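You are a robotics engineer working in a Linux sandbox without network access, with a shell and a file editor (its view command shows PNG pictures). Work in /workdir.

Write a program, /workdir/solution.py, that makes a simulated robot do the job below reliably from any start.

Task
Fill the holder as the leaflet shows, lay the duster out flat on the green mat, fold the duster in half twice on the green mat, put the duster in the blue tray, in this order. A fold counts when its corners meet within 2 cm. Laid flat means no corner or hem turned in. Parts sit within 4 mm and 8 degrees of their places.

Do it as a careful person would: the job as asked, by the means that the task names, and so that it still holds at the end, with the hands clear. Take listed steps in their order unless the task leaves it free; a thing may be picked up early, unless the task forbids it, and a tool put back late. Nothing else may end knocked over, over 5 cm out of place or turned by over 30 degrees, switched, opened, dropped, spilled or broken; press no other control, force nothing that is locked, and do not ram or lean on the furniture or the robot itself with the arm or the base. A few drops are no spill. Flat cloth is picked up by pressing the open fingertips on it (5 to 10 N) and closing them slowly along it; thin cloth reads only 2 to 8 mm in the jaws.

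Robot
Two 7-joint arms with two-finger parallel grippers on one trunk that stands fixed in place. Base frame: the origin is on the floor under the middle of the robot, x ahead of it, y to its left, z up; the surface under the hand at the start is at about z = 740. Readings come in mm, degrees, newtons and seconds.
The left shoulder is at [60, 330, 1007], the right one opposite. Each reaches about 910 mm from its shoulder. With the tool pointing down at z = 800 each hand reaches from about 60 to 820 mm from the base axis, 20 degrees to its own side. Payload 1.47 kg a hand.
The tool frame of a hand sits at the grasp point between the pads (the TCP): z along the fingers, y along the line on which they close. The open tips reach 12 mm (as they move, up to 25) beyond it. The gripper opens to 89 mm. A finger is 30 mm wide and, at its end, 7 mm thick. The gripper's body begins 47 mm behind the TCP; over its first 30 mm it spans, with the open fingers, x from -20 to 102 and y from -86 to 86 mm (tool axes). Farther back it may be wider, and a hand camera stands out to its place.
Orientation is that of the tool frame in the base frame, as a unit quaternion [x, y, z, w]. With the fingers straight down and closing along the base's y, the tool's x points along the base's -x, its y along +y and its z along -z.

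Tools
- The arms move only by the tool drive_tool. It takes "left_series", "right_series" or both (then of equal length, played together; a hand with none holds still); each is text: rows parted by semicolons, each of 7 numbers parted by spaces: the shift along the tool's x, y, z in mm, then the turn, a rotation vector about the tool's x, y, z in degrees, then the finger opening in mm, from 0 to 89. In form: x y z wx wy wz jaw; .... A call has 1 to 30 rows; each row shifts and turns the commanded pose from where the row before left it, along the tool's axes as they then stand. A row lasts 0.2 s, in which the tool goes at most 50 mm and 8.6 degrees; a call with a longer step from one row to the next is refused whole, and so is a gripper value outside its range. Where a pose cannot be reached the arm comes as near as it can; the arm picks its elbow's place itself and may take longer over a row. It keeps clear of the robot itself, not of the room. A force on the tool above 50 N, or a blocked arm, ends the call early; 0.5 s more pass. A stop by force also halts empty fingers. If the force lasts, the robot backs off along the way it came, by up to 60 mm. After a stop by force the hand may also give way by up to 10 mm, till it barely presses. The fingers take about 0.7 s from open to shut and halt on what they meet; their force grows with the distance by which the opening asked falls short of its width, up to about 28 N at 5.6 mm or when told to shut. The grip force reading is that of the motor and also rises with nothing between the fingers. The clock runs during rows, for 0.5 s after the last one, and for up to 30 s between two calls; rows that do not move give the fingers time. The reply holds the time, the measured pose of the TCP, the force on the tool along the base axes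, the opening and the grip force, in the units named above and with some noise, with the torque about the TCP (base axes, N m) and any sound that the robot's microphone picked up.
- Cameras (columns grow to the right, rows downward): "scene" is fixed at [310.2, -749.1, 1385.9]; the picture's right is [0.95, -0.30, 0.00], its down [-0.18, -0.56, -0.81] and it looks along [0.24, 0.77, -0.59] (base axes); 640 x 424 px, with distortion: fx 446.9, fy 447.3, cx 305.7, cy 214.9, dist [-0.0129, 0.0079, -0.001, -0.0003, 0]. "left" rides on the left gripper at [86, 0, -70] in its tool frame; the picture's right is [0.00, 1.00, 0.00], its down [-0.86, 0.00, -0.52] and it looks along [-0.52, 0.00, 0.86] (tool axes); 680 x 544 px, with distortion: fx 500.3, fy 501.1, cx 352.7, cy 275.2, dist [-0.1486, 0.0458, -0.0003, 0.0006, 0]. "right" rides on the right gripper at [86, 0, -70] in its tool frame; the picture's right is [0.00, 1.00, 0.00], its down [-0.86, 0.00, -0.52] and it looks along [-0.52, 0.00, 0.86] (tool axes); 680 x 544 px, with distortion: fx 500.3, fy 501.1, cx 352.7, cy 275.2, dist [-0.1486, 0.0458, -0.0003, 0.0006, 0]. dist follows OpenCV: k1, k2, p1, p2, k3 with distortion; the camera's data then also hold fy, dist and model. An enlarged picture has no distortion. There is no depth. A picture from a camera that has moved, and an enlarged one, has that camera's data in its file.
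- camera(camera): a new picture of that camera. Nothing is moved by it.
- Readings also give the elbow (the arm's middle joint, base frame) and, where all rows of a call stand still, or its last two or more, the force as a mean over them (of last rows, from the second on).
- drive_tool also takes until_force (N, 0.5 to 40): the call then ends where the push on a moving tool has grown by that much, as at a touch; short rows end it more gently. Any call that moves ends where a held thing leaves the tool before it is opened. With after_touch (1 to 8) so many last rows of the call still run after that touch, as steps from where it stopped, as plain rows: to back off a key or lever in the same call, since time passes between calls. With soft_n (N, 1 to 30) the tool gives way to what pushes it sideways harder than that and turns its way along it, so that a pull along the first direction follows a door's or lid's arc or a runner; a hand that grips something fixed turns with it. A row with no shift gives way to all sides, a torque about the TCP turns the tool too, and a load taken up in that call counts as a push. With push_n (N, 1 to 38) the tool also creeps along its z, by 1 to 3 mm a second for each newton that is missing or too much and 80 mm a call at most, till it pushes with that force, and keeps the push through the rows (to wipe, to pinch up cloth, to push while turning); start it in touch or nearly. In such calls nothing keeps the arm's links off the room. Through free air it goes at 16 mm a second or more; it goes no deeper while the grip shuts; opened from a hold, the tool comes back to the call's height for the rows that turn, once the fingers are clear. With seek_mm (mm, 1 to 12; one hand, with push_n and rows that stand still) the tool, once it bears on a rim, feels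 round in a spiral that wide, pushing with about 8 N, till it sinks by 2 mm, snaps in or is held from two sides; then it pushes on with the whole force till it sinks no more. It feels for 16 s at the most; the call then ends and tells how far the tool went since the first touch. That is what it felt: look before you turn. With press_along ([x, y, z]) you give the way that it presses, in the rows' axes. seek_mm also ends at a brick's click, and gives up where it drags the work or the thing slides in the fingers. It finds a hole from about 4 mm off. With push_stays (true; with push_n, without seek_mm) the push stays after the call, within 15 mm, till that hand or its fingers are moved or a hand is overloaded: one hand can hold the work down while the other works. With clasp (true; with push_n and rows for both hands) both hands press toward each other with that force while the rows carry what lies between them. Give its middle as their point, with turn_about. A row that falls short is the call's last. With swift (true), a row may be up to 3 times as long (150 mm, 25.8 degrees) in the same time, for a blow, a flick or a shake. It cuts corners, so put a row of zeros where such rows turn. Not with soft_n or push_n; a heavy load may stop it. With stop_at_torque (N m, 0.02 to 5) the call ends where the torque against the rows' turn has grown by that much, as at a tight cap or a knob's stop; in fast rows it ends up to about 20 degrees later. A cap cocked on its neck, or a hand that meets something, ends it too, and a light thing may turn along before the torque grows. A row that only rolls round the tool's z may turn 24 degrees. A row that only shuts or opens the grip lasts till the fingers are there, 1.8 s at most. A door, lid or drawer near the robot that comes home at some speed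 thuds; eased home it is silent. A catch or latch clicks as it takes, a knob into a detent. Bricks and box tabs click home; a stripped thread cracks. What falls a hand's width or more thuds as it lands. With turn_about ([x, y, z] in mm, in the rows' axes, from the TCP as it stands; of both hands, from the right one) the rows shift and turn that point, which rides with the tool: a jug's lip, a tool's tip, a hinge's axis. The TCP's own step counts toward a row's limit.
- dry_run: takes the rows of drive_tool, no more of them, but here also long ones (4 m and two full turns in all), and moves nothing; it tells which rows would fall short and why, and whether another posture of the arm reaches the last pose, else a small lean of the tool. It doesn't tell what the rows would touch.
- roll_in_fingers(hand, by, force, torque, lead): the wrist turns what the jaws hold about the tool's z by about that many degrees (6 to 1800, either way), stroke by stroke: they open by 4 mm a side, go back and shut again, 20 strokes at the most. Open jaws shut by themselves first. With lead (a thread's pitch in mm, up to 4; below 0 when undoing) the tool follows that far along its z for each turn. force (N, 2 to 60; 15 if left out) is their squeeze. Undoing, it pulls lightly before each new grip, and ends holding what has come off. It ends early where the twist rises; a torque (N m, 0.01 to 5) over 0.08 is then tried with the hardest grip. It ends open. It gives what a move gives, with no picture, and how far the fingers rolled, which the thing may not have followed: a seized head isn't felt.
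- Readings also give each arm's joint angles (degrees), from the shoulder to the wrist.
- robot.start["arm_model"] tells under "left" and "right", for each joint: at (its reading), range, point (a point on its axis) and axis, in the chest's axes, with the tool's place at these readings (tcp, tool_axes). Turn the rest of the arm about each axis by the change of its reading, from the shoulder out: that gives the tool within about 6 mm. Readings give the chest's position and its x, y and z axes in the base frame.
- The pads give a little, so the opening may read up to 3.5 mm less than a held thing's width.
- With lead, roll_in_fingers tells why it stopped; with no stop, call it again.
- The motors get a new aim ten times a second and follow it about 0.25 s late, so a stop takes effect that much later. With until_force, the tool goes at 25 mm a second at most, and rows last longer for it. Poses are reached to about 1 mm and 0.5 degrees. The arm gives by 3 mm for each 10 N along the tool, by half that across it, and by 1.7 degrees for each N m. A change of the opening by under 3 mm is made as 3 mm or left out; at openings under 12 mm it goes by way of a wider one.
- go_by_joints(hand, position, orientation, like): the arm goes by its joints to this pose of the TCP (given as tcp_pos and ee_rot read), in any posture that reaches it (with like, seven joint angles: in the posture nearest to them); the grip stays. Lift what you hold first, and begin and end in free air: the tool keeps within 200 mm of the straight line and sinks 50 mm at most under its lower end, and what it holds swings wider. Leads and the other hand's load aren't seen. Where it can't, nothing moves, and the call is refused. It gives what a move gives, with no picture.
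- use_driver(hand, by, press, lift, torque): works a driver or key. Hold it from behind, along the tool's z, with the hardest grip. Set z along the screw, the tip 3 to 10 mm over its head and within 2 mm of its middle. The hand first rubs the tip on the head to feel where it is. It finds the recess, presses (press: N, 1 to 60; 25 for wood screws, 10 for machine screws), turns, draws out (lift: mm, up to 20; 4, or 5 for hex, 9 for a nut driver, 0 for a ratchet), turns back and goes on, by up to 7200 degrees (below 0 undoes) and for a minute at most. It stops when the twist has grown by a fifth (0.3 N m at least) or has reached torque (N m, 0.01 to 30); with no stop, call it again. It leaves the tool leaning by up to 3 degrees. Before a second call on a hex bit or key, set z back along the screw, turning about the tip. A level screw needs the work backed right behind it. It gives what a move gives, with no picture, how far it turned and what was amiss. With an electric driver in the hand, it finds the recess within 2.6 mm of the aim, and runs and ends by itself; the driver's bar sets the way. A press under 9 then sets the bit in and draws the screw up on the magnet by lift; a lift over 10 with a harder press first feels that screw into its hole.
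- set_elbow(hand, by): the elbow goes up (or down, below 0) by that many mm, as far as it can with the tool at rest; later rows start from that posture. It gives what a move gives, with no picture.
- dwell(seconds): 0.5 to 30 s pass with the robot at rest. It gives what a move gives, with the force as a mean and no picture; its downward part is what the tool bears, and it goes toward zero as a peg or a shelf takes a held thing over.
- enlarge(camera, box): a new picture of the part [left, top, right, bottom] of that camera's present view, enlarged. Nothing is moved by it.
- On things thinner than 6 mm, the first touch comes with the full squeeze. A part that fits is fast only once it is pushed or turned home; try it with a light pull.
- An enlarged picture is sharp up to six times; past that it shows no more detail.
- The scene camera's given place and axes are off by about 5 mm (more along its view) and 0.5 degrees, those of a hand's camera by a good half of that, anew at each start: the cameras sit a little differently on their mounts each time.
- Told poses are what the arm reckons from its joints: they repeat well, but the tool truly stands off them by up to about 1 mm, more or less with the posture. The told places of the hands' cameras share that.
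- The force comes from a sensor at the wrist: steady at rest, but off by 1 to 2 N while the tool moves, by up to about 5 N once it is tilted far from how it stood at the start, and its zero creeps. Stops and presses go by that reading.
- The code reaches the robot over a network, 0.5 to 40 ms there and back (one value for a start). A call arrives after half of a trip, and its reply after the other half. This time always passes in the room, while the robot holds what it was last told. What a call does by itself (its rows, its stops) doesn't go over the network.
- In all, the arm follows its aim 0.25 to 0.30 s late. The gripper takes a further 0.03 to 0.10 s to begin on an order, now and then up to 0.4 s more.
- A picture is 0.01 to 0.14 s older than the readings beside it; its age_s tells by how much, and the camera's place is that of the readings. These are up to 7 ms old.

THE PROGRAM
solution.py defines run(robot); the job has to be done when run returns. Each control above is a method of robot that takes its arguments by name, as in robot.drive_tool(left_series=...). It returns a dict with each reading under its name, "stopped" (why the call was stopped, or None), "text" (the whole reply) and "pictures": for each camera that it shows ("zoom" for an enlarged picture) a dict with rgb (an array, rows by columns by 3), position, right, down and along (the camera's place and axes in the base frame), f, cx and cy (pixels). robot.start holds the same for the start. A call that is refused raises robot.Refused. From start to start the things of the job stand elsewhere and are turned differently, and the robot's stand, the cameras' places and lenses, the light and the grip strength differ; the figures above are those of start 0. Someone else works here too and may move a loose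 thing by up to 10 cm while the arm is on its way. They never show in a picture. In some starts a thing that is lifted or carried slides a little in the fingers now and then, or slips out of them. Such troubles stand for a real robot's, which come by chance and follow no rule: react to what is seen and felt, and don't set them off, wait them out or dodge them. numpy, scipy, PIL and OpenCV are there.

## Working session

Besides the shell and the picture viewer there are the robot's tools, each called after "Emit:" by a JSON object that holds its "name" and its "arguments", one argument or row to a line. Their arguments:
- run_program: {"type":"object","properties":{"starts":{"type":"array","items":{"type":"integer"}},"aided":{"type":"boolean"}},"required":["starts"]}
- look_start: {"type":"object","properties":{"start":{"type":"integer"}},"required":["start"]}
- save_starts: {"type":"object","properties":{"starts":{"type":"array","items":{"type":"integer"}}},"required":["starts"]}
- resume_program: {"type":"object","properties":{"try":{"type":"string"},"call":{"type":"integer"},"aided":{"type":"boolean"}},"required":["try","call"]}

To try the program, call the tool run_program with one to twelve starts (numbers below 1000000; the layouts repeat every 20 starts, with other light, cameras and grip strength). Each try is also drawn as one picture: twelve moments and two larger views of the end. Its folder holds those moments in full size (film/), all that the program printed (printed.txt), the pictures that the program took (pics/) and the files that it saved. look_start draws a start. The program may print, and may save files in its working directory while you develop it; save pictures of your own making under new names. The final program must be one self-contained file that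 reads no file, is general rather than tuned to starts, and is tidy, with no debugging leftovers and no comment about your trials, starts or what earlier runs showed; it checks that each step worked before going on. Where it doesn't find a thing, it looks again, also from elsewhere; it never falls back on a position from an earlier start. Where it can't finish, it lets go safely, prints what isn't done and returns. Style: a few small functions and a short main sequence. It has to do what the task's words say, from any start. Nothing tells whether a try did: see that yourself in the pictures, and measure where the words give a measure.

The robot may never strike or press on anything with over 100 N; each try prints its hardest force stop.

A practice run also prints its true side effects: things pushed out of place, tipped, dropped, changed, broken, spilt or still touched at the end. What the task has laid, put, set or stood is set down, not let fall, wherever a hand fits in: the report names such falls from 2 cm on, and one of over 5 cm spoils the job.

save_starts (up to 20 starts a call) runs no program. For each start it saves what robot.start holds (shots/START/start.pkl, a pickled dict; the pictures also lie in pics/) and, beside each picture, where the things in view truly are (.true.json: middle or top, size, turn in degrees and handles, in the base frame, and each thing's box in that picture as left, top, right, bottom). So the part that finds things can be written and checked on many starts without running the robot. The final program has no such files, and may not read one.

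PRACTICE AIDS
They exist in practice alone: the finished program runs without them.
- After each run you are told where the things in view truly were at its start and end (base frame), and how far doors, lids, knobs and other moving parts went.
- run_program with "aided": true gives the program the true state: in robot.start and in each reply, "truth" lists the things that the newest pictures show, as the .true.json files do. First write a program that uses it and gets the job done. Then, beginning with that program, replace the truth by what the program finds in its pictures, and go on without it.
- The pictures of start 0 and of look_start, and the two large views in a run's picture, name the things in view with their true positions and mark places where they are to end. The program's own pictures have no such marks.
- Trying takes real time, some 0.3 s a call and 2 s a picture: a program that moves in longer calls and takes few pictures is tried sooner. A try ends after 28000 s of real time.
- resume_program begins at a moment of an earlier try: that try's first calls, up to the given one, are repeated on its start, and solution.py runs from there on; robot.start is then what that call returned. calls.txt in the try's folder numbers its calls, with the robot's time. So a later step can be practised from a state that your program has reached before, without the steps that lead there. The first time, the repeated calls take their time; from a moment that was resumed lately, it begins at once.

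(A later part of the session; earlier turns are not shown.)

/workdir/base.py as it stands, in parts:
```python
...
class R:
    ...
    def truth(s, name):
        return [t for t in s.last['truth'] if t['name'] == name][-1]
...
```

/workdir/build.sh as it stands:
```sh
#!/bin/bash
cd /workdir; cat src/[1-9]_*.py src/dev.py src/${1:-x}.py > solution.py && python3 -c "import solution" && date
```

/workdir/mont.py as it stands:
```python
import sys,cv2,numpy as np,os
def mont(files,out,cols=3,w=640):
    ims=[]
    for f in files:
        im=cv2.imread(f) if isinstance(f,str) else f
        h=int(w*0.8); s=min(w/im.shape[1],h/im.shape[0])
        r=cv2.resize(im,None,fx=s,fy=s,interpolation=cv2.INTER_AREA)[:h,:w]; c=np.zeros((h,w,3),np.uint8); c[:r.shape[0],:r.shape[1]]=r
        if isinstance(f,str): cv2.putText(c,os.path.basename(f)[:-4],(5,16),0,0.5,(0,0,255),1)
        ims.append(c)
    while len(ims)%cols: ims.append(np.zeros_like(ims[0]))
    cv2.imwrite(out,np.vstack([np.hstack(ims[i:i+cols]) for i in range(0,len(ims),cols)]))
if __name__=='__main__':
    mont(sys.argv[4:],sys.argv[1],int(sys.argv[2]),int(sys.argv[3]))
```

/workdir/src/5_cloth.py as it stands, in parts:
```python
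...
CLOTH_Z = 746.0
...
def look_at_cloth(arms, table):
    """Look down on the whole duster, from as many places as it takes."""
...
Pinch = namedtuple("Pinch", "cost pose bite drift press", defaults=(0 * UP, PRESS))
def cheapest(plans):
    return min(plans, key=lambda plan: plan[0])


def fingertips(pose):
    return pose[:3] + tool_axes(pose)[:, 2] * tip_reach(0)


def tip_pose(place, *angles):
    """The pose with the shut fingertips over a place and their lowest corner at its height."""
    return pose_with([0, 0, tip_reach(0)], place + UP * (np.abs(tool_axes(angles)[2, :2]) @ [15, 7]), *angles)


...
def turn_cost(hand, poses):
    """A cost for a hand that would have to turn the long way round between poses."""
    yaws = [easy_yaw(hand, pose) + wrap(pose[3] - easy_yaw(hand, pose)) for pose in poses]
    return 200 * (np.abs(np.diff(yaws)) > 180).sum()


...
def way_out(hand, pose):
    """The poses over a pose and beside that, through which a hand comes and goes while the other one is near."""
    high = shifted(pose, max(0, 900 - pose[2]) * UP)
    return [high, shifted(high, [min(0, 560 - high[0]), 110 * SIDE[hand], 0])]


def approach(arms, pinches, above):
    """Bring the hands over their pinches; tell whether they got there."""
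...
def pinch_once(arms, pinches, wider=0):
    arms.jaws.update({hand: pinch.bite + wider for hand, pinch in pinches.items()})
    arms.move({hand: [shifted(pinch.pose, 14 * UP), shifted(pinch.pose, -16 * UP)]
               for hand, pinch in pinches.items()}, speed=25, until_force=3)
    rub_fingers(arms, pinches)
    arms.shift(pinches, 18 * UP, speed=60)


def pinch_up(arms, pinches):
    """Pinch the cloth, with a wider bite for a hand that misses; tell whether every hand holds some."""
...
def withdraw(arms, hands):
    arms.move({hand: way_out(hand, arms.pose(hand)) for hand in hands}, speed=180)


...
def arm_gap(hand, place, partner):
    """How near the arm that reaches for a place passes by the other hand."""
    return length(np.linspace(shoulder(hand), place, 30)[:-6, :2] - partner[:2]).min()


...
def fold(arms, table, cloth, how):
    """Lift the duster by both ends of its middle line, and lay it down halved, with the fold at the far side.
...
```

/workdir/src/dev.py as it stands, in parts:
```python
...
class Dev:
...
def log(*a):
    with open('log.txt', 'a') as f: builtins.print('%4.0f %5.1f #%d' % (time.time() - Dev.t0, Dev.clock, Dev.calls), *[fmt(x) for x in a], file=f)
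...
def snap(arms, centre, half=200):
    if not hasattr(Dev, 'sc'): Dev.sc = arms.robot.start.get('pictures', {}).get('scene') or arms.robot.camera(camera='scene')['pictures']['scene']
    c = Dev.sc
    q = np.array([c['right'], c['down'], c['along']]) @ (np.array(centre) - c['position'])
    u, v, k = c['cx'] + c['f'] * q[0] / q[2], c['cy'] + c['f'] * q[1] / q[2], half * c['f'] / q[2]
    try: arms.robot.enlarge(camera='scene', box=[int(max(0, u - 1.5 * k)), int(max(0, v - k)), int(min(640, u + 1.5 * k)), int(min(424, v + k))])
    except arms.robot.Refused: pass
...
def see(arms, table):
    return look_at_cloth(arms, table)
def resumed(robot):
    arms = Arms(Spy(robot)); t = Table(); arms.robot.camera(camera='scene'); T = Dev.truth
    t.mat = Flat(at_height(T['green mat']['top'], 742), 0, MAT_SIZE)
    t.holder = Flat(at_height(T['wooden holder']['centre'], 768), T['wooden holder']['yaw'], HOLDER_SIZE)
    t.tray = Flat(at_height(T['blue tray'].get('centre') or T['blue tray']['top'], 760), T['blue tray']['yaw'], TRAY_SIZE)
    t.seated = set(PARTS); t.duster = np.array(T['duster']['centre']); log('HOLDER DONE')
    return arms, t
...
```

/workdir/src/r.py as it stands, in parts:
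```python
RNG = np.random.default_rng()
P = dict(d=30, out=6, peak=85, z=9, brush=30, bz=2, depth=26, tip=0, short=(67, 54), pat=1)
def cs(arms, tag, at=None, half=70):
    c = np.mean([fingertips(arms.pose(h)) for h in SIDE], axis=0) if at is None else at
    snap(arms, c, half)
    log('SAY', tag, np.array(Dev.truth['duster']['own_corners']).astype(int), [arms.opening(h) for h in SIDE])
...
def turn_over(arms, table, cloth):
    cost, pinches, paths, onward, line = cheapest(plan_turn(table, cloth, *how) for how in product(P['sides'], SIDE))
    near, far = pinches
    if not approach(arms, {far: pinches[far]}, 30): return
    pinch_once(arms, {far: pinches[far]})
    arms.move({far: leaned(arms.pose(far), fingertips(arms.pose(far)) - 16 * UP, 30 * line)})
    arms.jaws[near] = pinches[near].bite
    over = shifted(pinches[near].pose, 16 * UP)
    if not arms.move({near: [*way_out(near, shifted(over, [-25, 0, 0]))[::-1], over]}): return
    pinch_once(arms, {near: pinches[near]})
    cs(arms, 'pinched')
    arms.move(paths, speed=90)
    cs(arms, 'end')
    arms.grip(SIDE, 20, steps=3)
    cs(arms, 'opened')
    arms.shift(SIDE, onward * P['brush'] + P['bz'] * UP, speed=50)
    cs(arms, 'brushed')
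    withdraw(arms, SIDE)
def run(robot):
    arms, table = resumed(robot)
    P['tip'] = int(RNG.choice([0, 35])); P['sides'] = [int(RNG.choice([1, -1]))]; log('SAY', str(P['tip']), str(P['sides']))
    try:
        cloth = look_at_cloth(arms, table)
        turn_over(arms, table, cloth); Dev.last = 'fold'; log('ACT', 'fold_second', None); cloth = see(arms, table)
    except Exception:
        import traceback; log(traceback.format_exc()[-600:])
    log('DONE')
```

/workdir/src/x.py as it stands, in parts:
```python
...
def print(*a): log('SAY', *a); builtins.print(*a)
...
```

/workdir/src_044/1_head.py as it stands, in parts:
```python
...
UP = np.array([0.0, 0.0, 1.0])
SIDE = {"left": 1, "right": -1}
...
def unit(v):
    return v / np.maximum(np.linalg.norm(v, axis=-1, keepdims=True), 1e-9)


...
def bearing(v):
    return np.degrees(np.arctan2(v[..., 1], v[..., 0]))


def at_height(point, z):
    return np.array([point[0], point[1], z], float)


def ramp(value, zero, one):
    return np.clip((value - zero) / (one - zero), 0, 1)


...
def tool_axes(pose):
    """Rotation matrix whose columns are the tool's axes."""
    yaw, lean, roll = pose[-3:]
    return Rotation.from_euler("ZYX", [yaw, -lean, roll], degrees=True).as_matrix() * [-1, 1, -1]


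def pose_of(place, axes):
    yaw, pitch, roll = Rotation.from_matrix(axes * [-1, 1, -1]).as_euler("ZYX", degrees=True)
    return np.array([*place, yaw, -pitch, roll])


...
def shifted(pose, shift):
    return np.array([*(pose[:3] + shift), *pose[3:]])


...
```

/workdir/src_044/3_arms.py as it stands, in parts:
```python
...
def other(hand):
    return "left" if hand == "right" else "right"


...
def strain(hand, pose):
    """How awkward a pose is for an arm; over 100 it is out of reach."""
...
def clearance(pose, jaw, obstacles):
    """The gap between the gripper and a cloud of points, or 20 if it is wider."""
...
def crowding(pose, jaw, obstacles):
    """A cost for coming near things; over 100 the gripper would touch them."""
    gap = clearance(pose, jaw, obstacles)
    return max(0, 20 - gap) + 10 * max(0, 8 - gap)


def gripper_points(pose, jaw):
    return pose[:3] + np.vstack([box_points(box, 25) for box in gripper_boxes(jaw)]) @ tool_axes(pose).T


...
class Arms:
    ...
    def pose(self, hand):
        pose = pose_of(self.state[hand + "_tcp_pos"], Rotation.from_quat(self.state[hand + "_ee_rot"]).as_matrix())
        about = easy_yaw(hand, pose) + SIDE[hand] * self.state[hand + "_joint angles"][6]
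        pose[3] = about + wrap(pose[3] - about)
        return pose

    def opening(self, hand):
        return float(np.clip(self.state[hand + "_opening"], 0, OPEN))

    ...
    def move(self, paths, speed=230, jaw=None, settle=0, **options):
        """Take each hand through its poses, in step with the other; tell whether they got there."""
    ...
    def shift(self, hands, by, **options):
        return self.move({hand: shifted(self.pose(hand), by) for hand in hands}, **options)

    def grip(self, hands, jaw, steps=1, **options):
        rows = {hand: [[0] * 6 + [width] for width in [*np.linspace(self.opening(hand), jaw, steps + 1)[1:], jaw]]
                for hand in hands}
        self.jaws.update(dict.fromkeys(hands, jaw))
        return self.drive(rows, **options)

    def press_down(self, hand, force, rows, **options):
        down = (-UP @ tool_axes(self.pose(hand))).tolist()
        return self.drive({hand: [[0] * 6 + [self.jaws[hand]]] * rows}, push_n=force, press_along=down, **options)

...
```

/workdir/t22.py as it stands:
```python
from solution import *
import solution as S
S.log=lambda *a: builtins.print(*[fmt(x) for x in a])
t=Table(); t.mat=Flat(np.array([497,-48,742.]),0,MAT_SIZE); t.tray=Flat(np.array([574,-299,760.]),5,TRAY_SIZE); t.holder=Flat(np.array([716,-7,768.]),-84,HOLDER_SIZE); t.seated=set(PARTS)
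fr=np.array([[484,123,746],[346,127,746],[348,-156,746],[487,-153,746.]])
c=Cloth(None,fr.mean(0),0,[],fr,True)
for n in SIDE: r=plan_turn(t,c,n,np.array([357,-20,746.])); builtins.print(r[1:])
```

View /workdir/v/a.jpg

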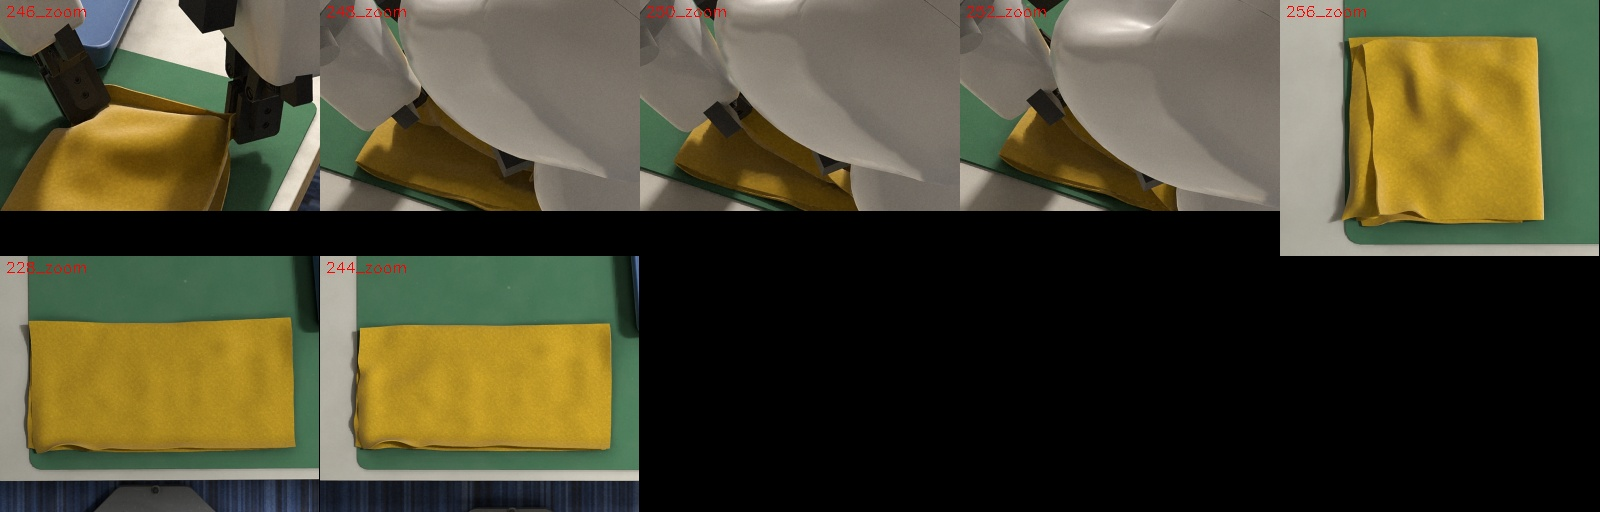

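```bash
cd /workdir; cat > t23.py <<'E'
import glob,re,sys,numpy as np
np.set_printoptions(suppress=True,linewidth=200,precision=0)
rows=[]
for f in sorted(sum([glob.glob(f'runs/{r}_*/log.txt') for r in sys.argv[1:]],[])):
    L=open(f).read().split('\n'); last=None; fr=None
    for i,l in enumerate(L):
        if ' TRUE ' in l: last=np.array(eval(re.search(r'\[\[.*?\]\]',l).group(0)),float)
        if ' SEEN ' in l and 'frame' in l: fr=np.array(eval(l.split('frame ')[1]),float)
        if '>> fold' in l:
            j=next((j for j in range(i,len(L)) if re.search('(ACT|skip) fold',L[j])),None)
            if j is None or 'second' not in L[j]: continue
            p=[float(x.split()[-1]) for x in L[i:j] if 'SAY pinch' in x]
            k=next((k for k in range(j,len(L)) if ' TRUE ' in L[k]),None)
            if k is None: continue
            a=np.array(eval(re.search(r'\[\[.*?\]\]',L[k]).group(0)),float)
            o=np.argsort(-last[:,1]); lp=o[:2][np.argsort(last[o[:2],2])]; rp=o[2:][np.argsort(last[o[2:],2])]
            dl=last[lp[1]]-last[lp[0]]; dr=last[rp[1]]-last[rp[0]]
            gap=np.linalg.norm(a-a[:,None],axis=2).max()
            rows.append(((dl[0]+dr[0])/2,f[5:-8],dl,dr,p,round(gap), a[lp[1]]-a[lp[0]], a[rp[1]]-a[rp[0]], (a[lp].mean(0)-a[rp].mean(0)).round()))
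for r in sorted(rows,key=lambda r:r[0]): print(*r)
E
python3 t23.py 044 043 042 041 040 039 038 037 036 035 034 033 032 | cut -c1-150; grep -E "mv|NOTE" runs/056*/log.txt | sed -n 8,16p | cut -c1-150
```

```text
  20 406.1 #8   mv l [464.6,101.6,769.7,134.7,0.1,0.0] F [1.6,1.4,6.4] w 2.90 q [63,22,-33,129,22,34,-32] push_n
  22 407.1 #9   mv l [462.9,101.4,784.1,134.7,0.1,0.0] F [0.2,0.1,0.2] w 2.40 q [64,20,-34,129,20,36,-30]
  27 408.6 #10   mv l [474.6,101.4,773.0,130.4,21.4,21.9] F [0.2,0.4,0.5] w 2.40 q [45,41,-26,95,26,79,-38]
  37 413.4 #11   mv r [328.0,51.4,899.6,-45.5,0.1,-0.5] F [0.4,0.4,0.4] w 63.70 q [27,5,28,124,-3,53,-78]
  37 413.4 #11   NOTE right: the arm would meet the other arm; short by 45.0 mm and 0.0 degrees)
  41 416.9 #12   mv l [430.9,400.1,1060.1,179.8,-15.2,0.2] F [0.1,0.3,0.6] w 88.80 q [27,-38,-30,135,-20,65,6]
  45 422.5 #13   mv l [431.0,399.9,1059.8,179.7,-14.9,-0.3] F [0.1,0.2,0.5] w 88.30 q [27,-38,-30,134,-20,65,6]
  45 422.5 #13   mv r [295.8,-82.6,1219.4,-180.0,-31.1,-0.4] F [0.5,0.3,0.3] w 88.80 q [-11,-56,35,116,19,82,21]Traceback (most recent call last):
  File "/workdir/t23.py", line 12, in <module>
    p=[float(x.split()[-1]) for x in L[i:j] if 'SAY pinch' in x]
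       ~~~~~^^^^^^^^^^^^^^^
ValueError: could not convert string to float: '3.40)'
```

```bash
cd /workdir; sed -i "s/p=\[float(x.split()\[-1\]) for/p=[x.split('pinch ')[-1][-12:] for/" t23.py; python3 t23.py 044 043 042 041 040 039 038 037 036 035 034 033 032 | tr -d "'" | sed 's/\. / /g; s/\.\]/]/g; s/  */ /g; s/_start/_/' | cut -c1-150
```

```text
-3.5 034_112 [-6 -4 5] [-1 -2 8] [] 35 [25 25 0] [ 4 4 10] [ 16 -12 -5]
-2.5 034_103 [ -1 -11 14] [-4 -3 1] [] 115 [58 99 -1] [39 98 0] [10 -4 0]
-2.5 044_120 [-2 1 4] [-3 3 1] [3.50, 2.40, 3.50] 49 [ 9 2 -3] [26 27 -5] [20 14 -5]
-2.5 044_125 [-3 -1 2] [-2 -2 9] [3.20, 4.00] 18 [8 4 0] [8 8 9] [ 1 0 -12]
-2.0 044_123 [ -6 -10 3] [ 2 -4 11] [4.00, 4.50] 26 [18 9 1] [4 4 8] [11 8 -4]
-1.5 034_116 [-2 -1 3] [-1 0 1] [] 125 [ 56 104 0] [43 86 -8] [20 9 0]
-1.5 044_137 [0 0 2] [-3 6 14] [3.60, 4.00] 26 [ 7 6 -2] [19 2 16] [ -6 0 -10]
-1.0 034_106 [-2 0 9] [0 3 2] [] 26 [18 18 -4] [15 3 0] [ 8 -6 2]
-1.0 034_109 [-3 -2 0] [ 1 6 10] [] 37 [ 3 -5 0] [ 27 -25 -5] [ 7 -13 -2]
-1.0 044_122 [0 4 3] [-2 11 1] [2.80, 9.40, 9.40, 9.40, 8.00] 259 [-2 -2 3] [-2 21 0] [ 13 248 2]
-0.5 034_103 [ -1 -12 3] [ 0 -2 2] [] 135 [ 58 122 7] [ 38 116 -9] [ 5 1 -4]
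-0.5 034_106 [-1 -1 3] [ 0 -1 2] [] 25 [16 12 0] [16 5 0] [ 6 -14 0]
-0.5 044_130 [-4 3 1] [ 3 -8 3] [2.90, 2.40, 4.00] 25 [ 5 -10 4] [-20 9 -4] [-10 0 1]
0.0 034_114 [-1 -4 10] [ 1 4 15] [] 119 [ 50 108 -2] [53 89 20] [ 4 -4 -7]
0.5 034_101 [ 1 -8 1] [ 0 -5 9] [] 42 [ 29 -19 8] [ 4 -5 -8] [-18 12 2]
0.5 034_113 [1 2 1] [0 5 4] [] 35 [-1 -3 1] [ 29 -19 0] [ 9 -11 4]
0.5 044_135 [1 1 8] [ 0 4 10] [3.10, 3.10, 3.90] 31 [7 2 0] [ 4 9 10] [18 14 -5]
1.0 034_114 [-2 -1 2] [ 4 1 11] [] 102 [55 85 8] [49 78 15] [ 6 -2 -4]
1.0 044_130 [-1 1 3] [ 3 -4 1] [4.50, 2.40, 2.40, 2.40, 2.40] 269 [-26 -29 0] [ 8 -17 4] [ 3 246 -2]
1.0 044_135 [1 3 1] [1 8 2] [3.10, 3.90] 27 [ 12 -18 2] [ 18 -14 5] [-1 -7 -2]
1.5 044_138 [ 0 -5 6] [ 3 -7 11] [2.90, 4.00] 28 [24 7 0] [ 6 6 13] [11 4 -8]
2.5 044_138 [5 3 1] [ 0 6 10] [0.00, 6.00, 3.60] 37 [ 8 -2 -1] [10 6 8] [ 3 -32 -4]
3.0 034_107 [2 6 5] [4 6 2] [] 42 [ 3 5 -4] [27 18 8] [19 12 0]
3.0 035_107 [2 6 5] [4 6 2] [ (3.40 3.40)] 21 [13 16 -1] [15 4 5] [ 5 -4 -4]
3.0 037_107 [2 6 5] [4 6 2] [ (4.60 4.20)] 14 [ 7 4 -1] [10 1 6] [-0 -4 -6]
3.0 038_44 [ 7 0 14] [-1 10 2] [ (4.40 2.30)] 109 [ 47 -88 8] [ 65 -85 14] [-4 4 -2]
3.5 036_44 [ 8 0 13] [-1 11 2] [ (3.10 9.90)] 81 [ 30 -49 5] [ 53 -60 15] [-8 8 -3]
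3.5 041_44 [ 7 -1 13] [ 0 11 2] [] 23 [ 7 6 10] [22 -7 4] [-4 6 5]
5.0 034_119 [11 -2 7] [-1 2 9] [] 151 [ 61 128 9] [ 37 142 20] [ 0 -6 -8]
6.0 044_128 [ 8 5 17] [ 4 11 3] [3.10, 4.40] 22 [ 6 3 -7] [22 1 2] [-4 -3 -8]
```

```bash
cd /workdir; python3 - <<'E'
s=open('src/r.py').read()
s=s.replace("""    if not approach(arms, {far: pinches[far]}, 30): return
    pinch_once(arms, {far: pinches[far]})""","""    over = shifted(pinches[near].pose, 16 * UP)
    if not approach(arms, {near: pinches[near]._replace(pose=shifted(over, -70 * line))}, 10): return
    if not arms.move({far: [*way_out(far, pinches[far].pose)[::-1], shifted(pinches[far].pose, 30 * UP)]}, jaw=pinches[far].bite): return
    pinch_once(arms, {far: pinches[far]})""")
s=s.replace("""    arms.jaws[near] = pinches[near].bite
    over = shifted(pinches[near].pose, 16 * UP)
    if not arms.move({near: [*way_out(near, shifted(over, [-25, 0, 0]))[::-1], over]}): return
""","""    if not arms.move({near: over}): return
""")
s=s.replace("""    cs(arms, 'brushed')
""","""    cs(arms, 'brushed')
    arms.shift(SIDE, -20 * UP, speed=25, until_force=3)
    for h in SIDE: arms.press_down(h, 8, 3)
    cs(arms, 'pressed')
""")
s=s.replace("P['tip'] = int(RNG.choice([0, 35])); P['sides'] = [int(RNG.choice([1, -1]))]","P['brush'] = 55; P['sides'] = [SD]").replace("RNG = ","SD = 1\nRNG = ")
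open('src/r.py','w').write(s)
E
./build.sh r
```

```text
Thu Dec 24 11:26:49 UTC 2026
```

Emit:
{"name": "resume_program", "arguments": {
  "try": "044_start123",
  "call": 190,
  "aided": true
}}

```text
start 123: the program ran to its end; ended at 448 s after 33 calls; force stops 0; side effects: none; picture: runs/057_start123/film.png
truly, at the start (base frame, mm): wooden holder middle [716.0, -7.0, 753.0], turned -84.0 degrees; spray bottle middle [468.0, 69.0, 799.0], turned -14.0 degrees; glue stick middle [553.0, -24.0, 786.0], turned -6.0 degrees; grease pot middle [505.0, -101.0, 766.0], turned -39.0 degrees; oil bottle middle [363.0, 134.0, 790.0], turned -144.0 degrees; nozzle tube middle [641.0, 97.0, 774.0], turned -147.0 degrees; duster middle [498.0, 218.0, 758.0], its own corners [[581.0, 281.0, 741.0], [567.0, 190.0, 757.0], [416.0, 181.0, 742.0], [417.0, 275.0, 745.0]], 25% lying open; green mat top [497.0, -48.0, 742.0], turned -90.0 degrees; blue tray top [574.0, -269.0, 745.0], turned -175.0 degrees; blue tray middle [574.0, -269.0, 752.0], turned -175.0 degrees
truly, at the end (base frame, mm): wooden holder middle [717.0, -7.0, 753.0], turned -84.0 degrees; spray bottle middle [707.0, 85.0, 806.0], turned 35.0 degrees; glue stick middle [712.0, 40.0, 793.0], turned -36.0 degrees; grease pot middle [716.0, -10.0, 773.0], turned -59.0 degrees; oil bottle middle [722.0, -64.0, 798.0], turned -154.0 degrees; nozzle tube middle [728.0, -103.0, 781.0], turned -86.0 degrees; duster middle [404.0, 57.0, 749.0], its own corners [[345.0, 115.0, 743.0], [341.0, 110.0, 745.0], [367.0, 145.0, 744.0], [347.0, 125.0, 756.0]], 23% lying open; green mat top [497.0, -48.0, 742.0], turned -90.0 degrees; blue tray top [574.0, -269.0, 745.0], turned -175.0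 degrees
```

```bash
cd /workdir; sed -i 's/^SD = 1/SD = -1/' src/r.py; ./build.sh r
```

```text
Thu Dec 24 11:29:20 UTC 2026
```

Emit:
{"name": "resume_program", "arguments": {
  "try": "044_start123",
  "call": 190,
  "aided": true
}}

```text
start 123: the program ran to its end; ended at 452 s after 33 calls; force stops 0; side effects: none; picture: runs/058_start123/film.png
truly, at the start (base frame, mm): wooden holder middle [716.0, -7.0, 753.0], turned -84.0 degrees; spray bottle middle [468.0, 69.0, 799.0], turned -14.0 degrees; glue stick middle [553.0, -24.0, 786.0], turned -6.0 degrees; grease pot middle [505.0, -101.0, 766.0], turned -39.0 degrees; oil bottle middle [363.0, 134.0, 790.0], turned -144.0 degrees; nozzle tube middle [641.0, 97.0, 774.0], turned -147.0 degrees; duster middle [498.0, 218.0, 758.0], its own corners [[581.0, 281.0, 741.0], [567.0, 190.0, 757.0], [416.0, 181.0, 742.0], [417.0, 275.0, 745.0]], 25% lying open; green mat top [497.0, -48.0, 742.0], turned -90.0 degrees; blue tray top [574.0, -269.0, 745.0], turned -175.0 degrees; blue tray middle [574.0, -269.0, 752.0], turned -175.0 degrees
truly, at the end (base frame, mm): wooden holder middle [717.0, -7.0, 753.0], turned -84.0 degrees; spray bottle middle [707.0, 85.0, 806.0], turned 35.0 degrees; glue stick middle [712.0, 40.0, 793.0], turned -36.0 degrees; grease pot middle [716.0, -10.0, 773.0], turned -59.0 degrees; oil bottle middle [722.0, -64.0, 798.0], turned -154.0 degrees; nozzle tube middle [728.0, -103.0, 781.0], turned -86.0 degrees; duster middle [409.0, -93.0, 747.0], its own corners [[340.0, -161.0, 755.0], [340.0, -167.0, 752.0], [342.0, -146.0, 744.0], [344.0, -142.0, 743.0]], 27% lying open; green mat top [497.0, -48.0, 742.0], turned -90.0 degrees;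 blue tray top [574.0, -269.0, 745.0], turned -175.0 degrees
```

```bash
cd /workdir; cat > z2.sh <<'E'
#!/bin/bash
cd /workdir; rm -f v/a.jpg; fs=""
for d in $(ls -d runs/* | tail -${4:-2}); do python3 sm.py $(basename $d) | grep -vE "SAY -?1 (left|right)"; fs="$fs $(ls $d/pics/*zoom.png | tail -${1:-5})"; done
python3 mont.py v/a.jpg ${2:-5} ${3:-300} $fs; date
E
chmod +x z2.sh; ./z2.sh 6 6 290
```

```text
== 057_start123 pokes 0 seats 0 ups 0 stops 0 notes 0; end 112s
!SAY 0 [1]
!LOST P4.00 !SAY pinched [[345,114,743],[340,104,746],[367,-140,786],[360,-144,748]] (4.00 0.00)
!SAY end [[345,114,743],[341,108,746],[352,67,784],[356,56,750]] (4.00 0.00)
!SAY opened [[345,113,743],[341,108,747],[351,66,787],[350,57,754]] (20.00 20.00)
!SAY brushed [[345,115,743],[341,109,745],[364,139,741],[346,117,760]] (20.00 20.00)
!SAY pressed [[345,115,743],[341,110,744],[365,143,745],[346,114,746]] (20.30 20.00)
>fold_second 23 #32 p2 d[1,17,3,2] e[143,158,138,124] GAP 44 [[22,30,1],[-4,-5,2],[2,10,13]]
== 058_start123 pokes 0 seats 0 ups 0 stops 0 notes 0; end 140s
!SAY 0 [-1]
P2.40 !SAY pinched [[352,119,769],[356,116,778],[346,-145,754],[345,-142,743]] (2.40 2.40)
!SAY end [[347,-88,768],[349,-91,778],[345,-147,753],[345,-142,743]] (3.20 2.40)
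!SAY opened [[347,-93,775],[350,-97,778],[344,-147,752],[345,-142,743]] (20.30 19.50)
!SAY brushed [[350,-158,777],[340,-165,755],[342,-147,744],[345,-142,743]] (20.30 19.50)
!SAY pressed [[350,-158,762],[343,-168,743],[342,-147,743],[345,-142,742]] (20.30 20.80)
>fold_second 27 #32 p2 d[3,7,2,6] e[142,151,140,143] GAP 27 [[-2,-4,1],[-4,-25,9],[-4,-19,12]]
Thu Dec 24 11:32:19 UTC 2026
```

View /workdir/v/a.jpg

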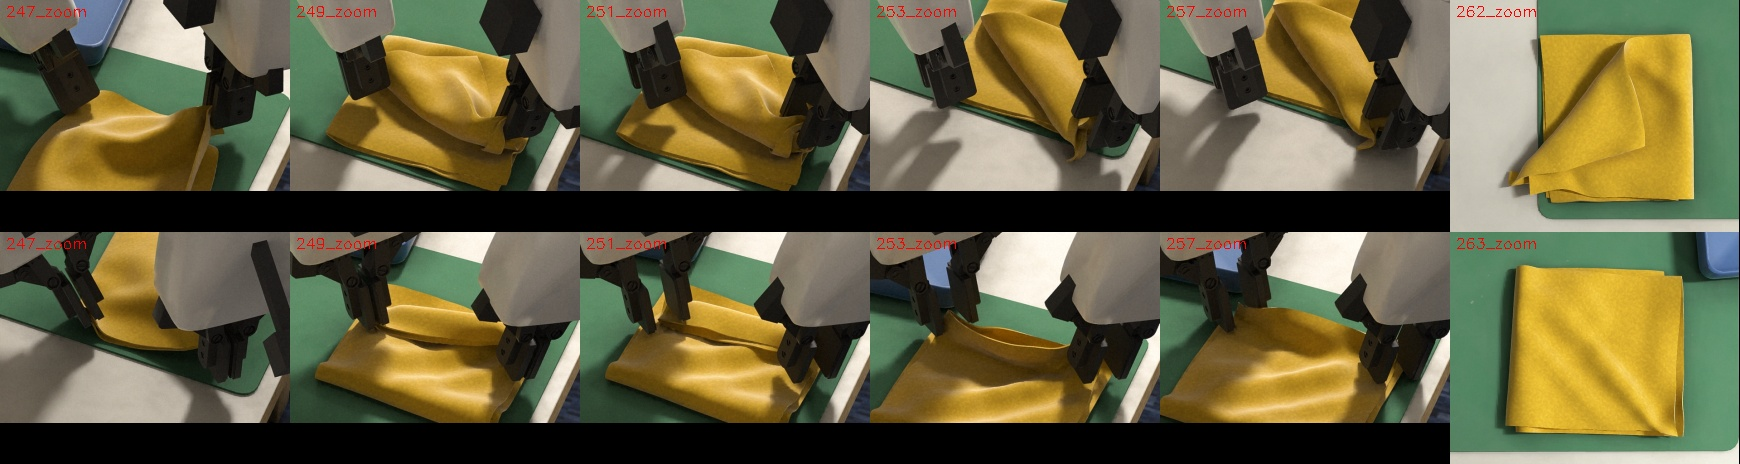

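```bash
cd /workdir; cp src/r.py src/r_brush.py; cat > src/r.py <<'E'
SD = 1
RNG = np.random.default_rng()
P = dict(d=33, out=7, peak=85, z=5, depth=27, short=(3, 27), yaw=90)
def cs(arms, tag, at=None, half=70):
    c = np.mean([fingertips(arms.pose(h)) for h in SIDE], axis=0) if at is None else at
    snap(arms, c, half); arms.robot.enlarge(camera=Dev.near, box=[130, 220, 570, 543])
    log('SAY', tag, np.array(Dev.truth['duster']['own_corners']).astype(int), [arms.opening(h) for h in SIDE])
def leaned(pose, place, lean, turn=0):
    rotation = Rotation.from_rotvec(np.cross(UP, lean), degrees=True).as_matrix()
    return tip_pose(place, *pose_of(place, rotation @ tool_axes(pose[3:] + [turn, 0, 0]))[3:])
def plan_turn(table, cloth, side, near):
    far, obstacles = other(near), table.obstacles()
    starts, ends = (cloth.frame[[2, 3]], cloth.frame[[1, 0]])[::side]
    onward, line = unit((ends - starts).sum(axis=0)), unit(starts[1] - starts[0])
    slant, inward, bite = unit(onward + line), unit(onward - line), P['d'] + P['out']
    pinches = {near: Pinch(0, tip_pose(starts[0] + (P['depth'] - 15) * slant, bearing(slant) + 180, 0, 0), 2 * P['depth'] + 12),
               far: Pinch(0, tip_pose(starts[1] + (P['d'] - bite / 2) * inward, bearing(slant) + 180, 0, 0), bite, bite / 2 * inward)}
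    goals = ends - np.array(P['short'])[:, None] * [inward, slant]
    cost, paths = 0, {}
    for (hand, pinch), goal, lean in zip(pinches.items(), goals, (-16, 22)):
        start = fingertips(pinch.pose) + pinch.drift
        paths[hand] = [leaned(pinch.pose, start + k * (goal - start) + up * UP, lean * line, -side * P['yaw'] * ramp(k, 0.1, 0.9))
                       for k, up in ((0.12, 0.45 * P['peak']), (0.4, P['peak']), (0.6, P['peak']), (0.9, 0.4 * P['peak']), (1, P['z']))]
        cost += max(strain(hand, p) + crowding(p, w, obstacles) for p, w in [(pinch.pose, pinch.bite)] + [(p, 20) for p in paths[hand]])
        cost += turn_cost(hand, [pinch.pose, *paths[hand]])
    gap = min(arm_gap(far, b, a) for a, b in (starts, goals))
    log('SAY', side, near, cost, gap, [clearance(a, 20, gripper_points(b, 20)) for a, b in zip(*paths.values())])
    return cost + max(0, 120 - gap) / 2 - 20 * side, pinches, paths, onward, line
def turn_over(arms, table, cloth):
    cost, pinches, paths, onward, line = cheapest(plan_turn(table, cloth, *how) for how in product(P['sides'], SIDE))
    near, far = pinches; Dev.near = near
    over = shifted(pinches[near].pose, 16 * UP)
    if not approach(arms, {near: pinches[near]._replace(pose=shifted(over, -80 * line))}, 10): return
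    if not arms.move({far: [*way_out(far, pinches[far].pose)[::-1], shifted(pinches[far].pose, 30 * UP)]}, jaw=pinches[far].bite): return
    pinch_up(arms, {far: pinches[far]})
    arms.move({far: leaned(arms.pose(far), fingertips(arms.pose(far)) - 16 * UP, 33 * line)})
    if not arms.move({near: over}): return
    pinch_once(arms, {near: pinches[near]})
    cs(arms, 'pinched')
    arms.move(paths, speed=90)
    cs(arms, 'end')
    arms.grip(SIDE, 24, steps=3)
    cs(arms, 'opened')
    arms.move({h: shifted(arms.pose(h), 22 * unit(onward + w * line) + 6 * UP) for h, w in ((near, -1), (far, 1))}, speed=50)
    cs(arms, 'brushed')
    withdraw(arms, SIDE)
def run(robot):
    arms, table = resumed(robot)
    P['sides'] = [SD]
    try:
        cloth = look_at_cloth(arms, table)
        turn_over(arms, table, cloth); Dev.last = 'fold'; log('ACT', 'fold_second', None); cloth = see(arms, table)
    except Exception:
        import traceback; log(traceback.format_exc()[-600:])
    log('DONE')
E
./build.sh r; sed -i 's/^for n in SIDE: .*/for how in product((1,-1),SIDE): r=plan_turn(t,c,*how)/' t22.py; python3 t22.py
```

```text
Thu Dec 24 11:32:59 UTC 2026
SAY 1 left 31.37 50.50 (20.00 12.13 15.18 20.00 20.00)
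SAY 1 right 19.66 38.50 (20.00 12.13 15.18 20.00 20.00)
SAY -1 left 15.40 33.44 (20.00 12.46 14.86 20.00 20.00)
SAY -1 right 44.45 57.12 (20.00 12.46 14.86 20.00 20.00)
```

Emit:
{"name": "resume_program", "arguments": {
  "try": "044_start123",
  "call": 190,
  "aided": true
}}

```text
start 123: the program ran to its end; ended at 437 s after 31 calls; force stops 0; side effects: none; picture: runs/059_start123/film.png
truly, at the start (base frame, mm): wooden holder middle [716.0, -7.0, 753.0], turned -84.0 degrees; spray bottle middle [468.0, 69.0, 799.0], turned -14.0 degrees; glue stick middle [553.0, -24.0, 786.0], turned -6.0 degrees; grease pot middle [505.0, -101.0, 766.0], turned -39.0 degrees; oil bottle middle [363.0, 134.0, 790.0], turned -144.0 degrees; nozzle tube middle [641.0, 97.0, 774.0], turned -147.0 degrees; duster middle [498.0, 218.0, 758.0], its own corners [[581.0, 281.0, 741.0], [567.0, 190.0, 757.0], [416.0, 181.0, 742.0], [417.0, 275.0, 745.0]], 25% lying open; green mat top [497.0, -48.0, 742.0], turned -90.0 degrees; blue tray top [574.0, -269.0, 745.0], turned -175.0 degrees; blue tray middle [574.0, -269.0, 752.0], turned -175.0 degrees
truly, at the end (base frame, mm): wooden holder middle [717.0, -7.0, 753.0], turned -84.0 degrees; spray bottle middle [707.0, 85.0, 806.0], turned 35.0 degrees; glue stick middle [712.0, 40.0, 793.0], turned -36.0 degrees; grease pot middle [716.0, -10.0, 773.0], turned -59.0 degrees; oil bottle middle [722.0, -64.0, 798.0], turned -154.0 degrees; duster middle [415.0, 66.0, 752.0], its own corners [[351.0, 119.0, 743.0], [346.0, 112.0, 746.0], [340.0, 108.0, 758.0], [458.0, 5.0, 756.0]], 25% lying open; green mat top [497.0, -48.0, 742.0], turned -90.0 degrees; blue tray top [574.0, -269.0, 745.0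], turned -175.0 degrees
```

```bash
cd /workdir; sed -i 's/^SD = 1/SD = -1/' src/r.py; ./build.sh r
```

```text
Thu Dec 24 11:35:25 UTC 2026
```

Emit:
{"name": "resume_program", "arguments": {
  "try": "044_start123",
  "call": 190,
  "aided": true
}}

```text
start 123: the program ran to its end; ended at 448 s after 32 calls; force stops 0; side effects: none; picture: runs/060_start123/film.png
truly, at the start (base frame, mm): wooden holder middle [716.0, -7.0, 753.0], turned -84.0 degrees; spray bottle middle [468.0, 69.0, 799.0], turned -14.0 degrees; glue stick middle [553.0, -24.0, 786.0], turned -6.0 degrees; grease pot middle [505.0, -101.0, 766.0], turned -39.0 degrees; oil bottle middle [363.0, 134.0, 790.0], turned -144.0 degrees; nozzle tube middle [641.0, 97.0, 774.0], turned -147.0 degrees; duster middle [498.0, 218.0, 758.0], its own corners [[581.0, 281.0, 741.0], [567.0, 190.0, 757.0], [416.0, 181.0, 742.0], [417.0, 275.0, 745.0]], 25% lying open; green mat top [497.0, -48.0, 742.0], turned -90.0 degrees; blue tray top [574.0, -269.0, 745.0], turned -175.0 degrees; blue tray middle [574.0, -269.0, 752.0], turned -175.0 degrees
truly, at the end (base frame, mm): wooden holder middle [717.0, -7.0, 753.0], turned -84.0 degrees; spray bottle middle [707.0, 85.0, 806.0], turned 35.0 degrees; glue stick middle [712.0, 40.0, 793.0], turned -36.0 degrees; grease pot middle [716.0, -10.0, 773.0], turned -59.0 degrees; oil bottle middle [722.0, -64.0, 798.0], turned -154.0 degrees; nozzle tube middle [728.0, -103.0, 781.0], turned -86.0 degrees; duster middle [417.0, -107.0, 748.0], its own corners [[362.0, -180.0, 762.0], [383.0, -209.0, 750.0], [342.0, -144.0, 754.0], [342.0, -140.0, 743.0]], 28% lying open; green mat top [497.0, -48.0, 742.0], turned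 -90.0 degrees; blue tray top [574.0, -269.0, 745.0], turned -175.0 degrees
```

```bash
cd /workdir; ./z2.sh 10 5 330
```

```text
== 059_start123 pokes 0 seats 0 ups 0 stops 0 notes 0; end 105s
P1.90 !SAY pinched [[351,115,743],[346,105,746],[354,-151,756],[350,-146,743]] (2.90 1.90)
!SAY end [[351,120,743],[346,113,745],[345,127,760],[455,6,764]] (3.20 1.90)
!SAY opened [[351,119,743],[346,112,746],[349,128,763],[457,3,757]] (24.00 24.00)
!SAY brushed [[351,119,743],[346,112,746],[340,108,758],[458,5,756]] (24.00 24.00)
>fold_second 24 #30 p2 d[18,11,3,17] e[147,141,135,143] GAP 157 [[-5,-7,3],[107,-114,13],[-11,-11,15]]
== 060_start123 pokes 0 seats 0 ups 0 stops 0 notes 0; end 117s
P3.20 !SAY pinched [[354,118,762],[356,117,766],[343,-143,754],[342,-140,743]] (3.20 2.40)
!SAY end [[354,-151,760],[353,-150,764],[342,-144,754],[342,-140,743]] (3.50 2.40)
!SAY opened [[356,-145,763],[389,-207,749],[340,-144,750],[342,-140,743]] (23.70 24.00)
!SAY brushed [[358,-161,764],[386,-209,749],[342,-144,753],[342,-140,743]] (23.70 24.00)
>fold_second 28 #31 p2 d[7,12,36,3] e[148,181,163,136] GAP 81 [[41,-69,7],[0,-4,11],[20,-40,19]]
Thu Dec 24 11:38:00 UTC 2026
```

View /workdir/v/a.jpg

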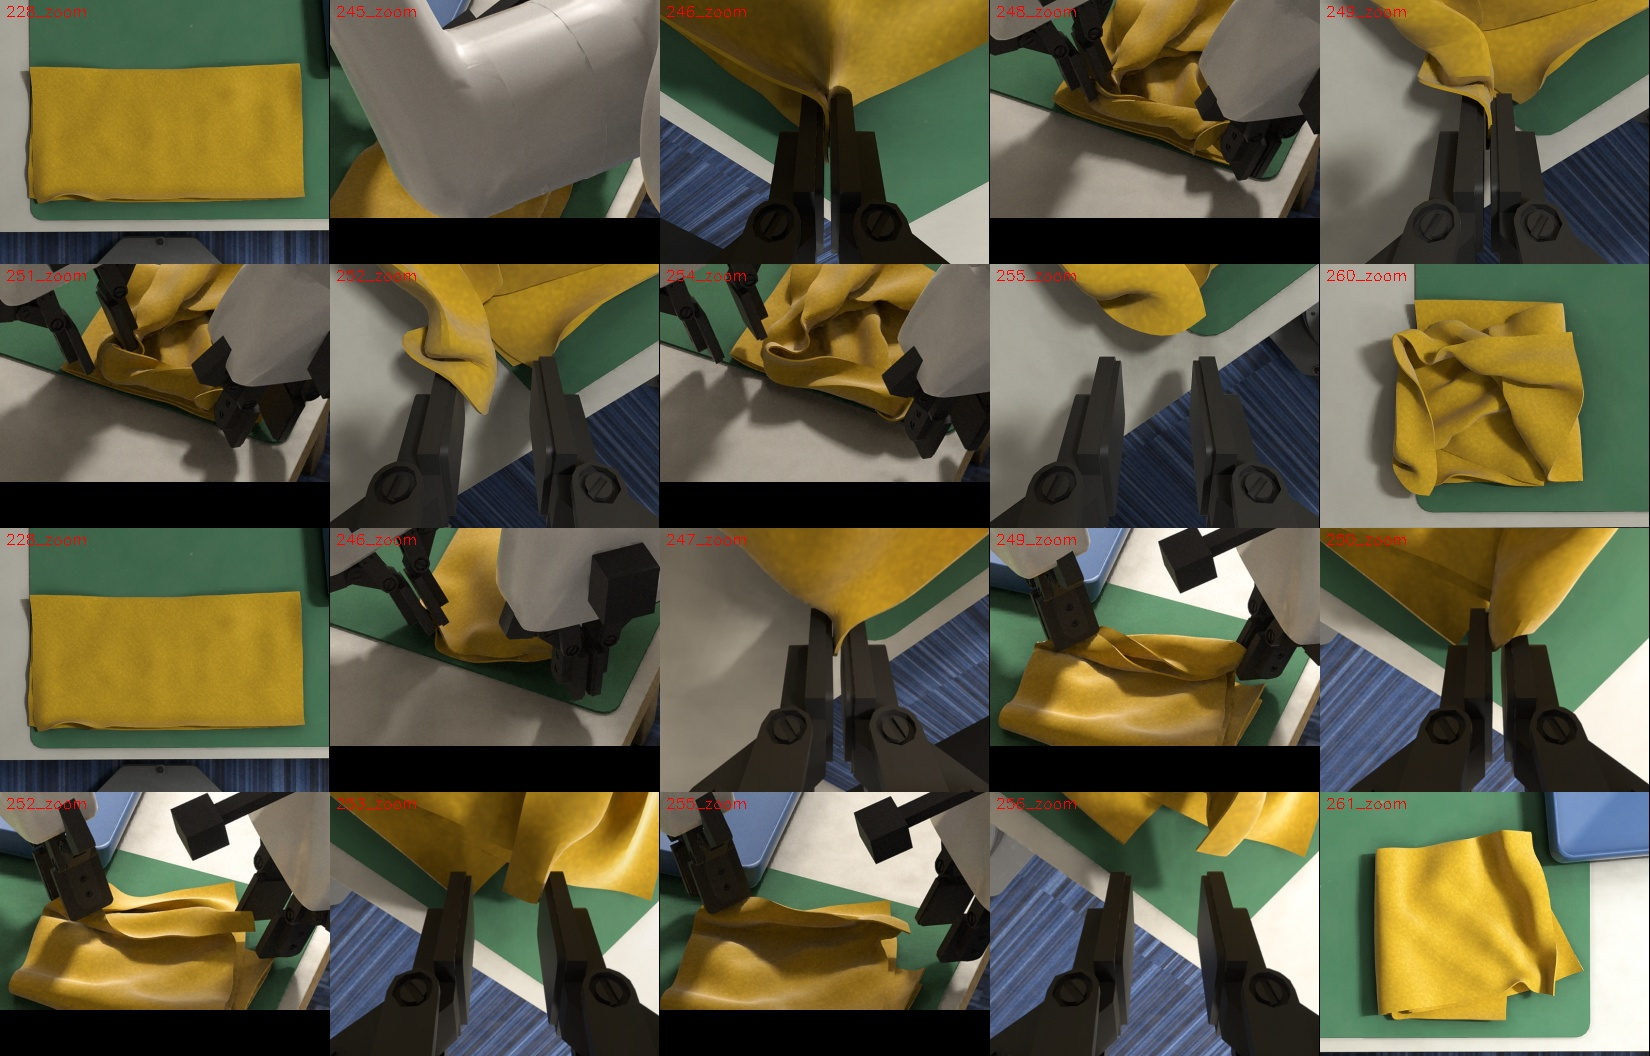

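```bash
cd /workdir; cat > src/m.py <<'E'
P = dict(inset=42, bite=50, lift=45, lean=28, nbite=50, ninset=20, nlean=18, press=0)
def cs(arms, tag, at=None, half=80):
    c = np.mean([fingertips(arms.pose(h)) for h in SIDE], axis=0) if at is None else at
    snap(arms, c, half); arms.robot.enlarge(camera=Dev.near, box=[90, 170, 610, 543])
    log('SAY', tag, np.array(Dev.truth['duster']['own_corners']).astype(int), [arms.opening(h) for h in SIDE])
def leaned(pose, place, lean):
    rotation = Rotation.from_rotvec(np.cross(UP, lean), degrees=True).as_matrix()
    return tip_pose(place, *pose_of(place, rotation @ tool_axes([pose[3], 0, 0]))[3:])
FOLDS = (FOLDS[0], FOLDS[1]._replace(inset=[-P['ninset'], P['inset']]))
def pinch_doubled(arms, pinches):
    near, far = sorted(pinches, key=lambda hand: pinches[hand].pose[0]); Dev.near = near
    a, b = (at_height(fingertips(pinches[h].pose), CLOTH_Z) for h in (near, far)); line = unit(b - a)
    arms.move({near: shifted(pinches[near].pose, -75 * line + 30 * UP), far: shifted(leaned(pinches[far].pose, b, 0 * UP), 20 * UP)})
    if not pinch_up(arms, {far: Pinch(0, leaned(pinches[far].pose, b, 0 * UP), P['bite'])}): return False
    cs(arms, 'far')
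    arms.move({far: leaned(pinches[far].pose, b + P['lift'] * UP, P['lean'] * line)}, speed=60)
    cs(arms, 'lifted')
    arms.move({near: shifted(pinches[near].pose, 22 * UP)}, jaw=P['nbite'], speed=80)
    pinch_once(arms, {near: pinches[near]._replace(bite=P['nbite'])})
    cs(arms, 'near')
    arms.move({h: shifted(p.pose, 40 * UP) for h, p in pinches.items()}, speed=80)
    return True
def run(robot):
    arms, table = resumed(robot)
    try:
        cloth = look_at_cloth(arms, table)
        fold(arms, table, cloth, FOLDS[1]); cloth = see(arms, table)
    except Exception:
        import traceback; log(traceback.format_exc()[-600:])
    log('DONE')
E
./build.sh m
```

```text
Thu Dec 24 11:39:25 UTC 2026
```

Emit:
{"name": "resume_program", "arguments": {
  "try": "044_start123",
  "call": 190,
  "aided": true
}}

```text
start 123: the program ran to its end; ended at 448 s after 33 calls; force stops 0; side effects: none; picture: runs/061_start123/film.png
truly, at the start (base frame, mm): wooden holder middle [716.0, -7.0, 753.0], turned -84.0 degrees; spray bottle middle [468.0, 69.0, 799.0], turned -14.0 degrees; glue stick middle [553.0, -24.0, 786.0], turned -6.0 degrees; grease pot middle [505.0, -101.0, 766.0], turned -39.0 degrees; oil bottle middle [363.0, 134.0, 790.0], turned -144.0 degrees; nozzle tube middle [641.0, 97.0, 774.0], turned -147.0 degrees; duster middle [498.0, 218.0, 758.0], its own corners [[581.0, 281.0, 741.0], [567.0, 190.0, 757.0], [416.0, 181.0, 742.0], [417.0, 275.0, 745.0]], 25% lying open; green mat top [497.0, -48.0, 742.0], turned -90.0 degrees; blue tray top [574.0, -269.0, 745.0], turned -175.0 degrees; blue tray middle [574.0, -269.0, 752.0], turned -175.0 degrees
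truly, at the end (base frame, mm): wooden holder middle [717.0, -7.0, 753.0], turned -84.0 degrees; spray bottle middle [707.0, 85.0, 806.0], turned 35.0 degrees; glue stick middle [712.0, 40.0, 793.0], turned -36.0 degrees; grease pot middle [716.0, -10.0, 773.0], turned -59.0 degrees; oil bottle middle [722.0, -64.0, 798.0], turned -154.0 degrees; nozzle tube middle [728.0, -103.0, 781.0], turned -86.0 degrees; duster middle [437.0, -17.0, 750.0], its own corners [[369.0, -88.0, 744.0], [428.0, -78.0, 751.0], [438.0, -104.0, 743.0], [371.0, -89.0, 743.0]], 28% lying open; green mat top [497.0, -48.0, 742.0], turned -90.0 degrees; blue tray top [574.0, -269.0, 745.0], turned -175.0 degrees
```

```bash
cd /workdir; ./z2.sh 7 4 400 1
```

```text
== 061_start123 pokes 0 seats 0 ups 0 stops 0 notes 0; end 160s
50 !SAY far [[360,112,743],[355,98,747],[358,-145,754],[355,-143,743]] (9.90 35.50)
!SAY lifted [[362,105,743],[356,76,750],[354,-112,754],[357,-132,743]] (9.90 35.50)
P4.50 !SAY near [[351,89,743],[351,36,745],[339,-83,753],[336,-106,743]] (9.90 4.50)
(8.8 4.5) 77>fold_second 27 #32 p2 d[22,14,29,15] e[157,162,172,137] GAP 71 [[67,-15,0],[-2,1,1],[57,11,8]]
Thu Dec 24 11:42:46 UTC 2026
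```

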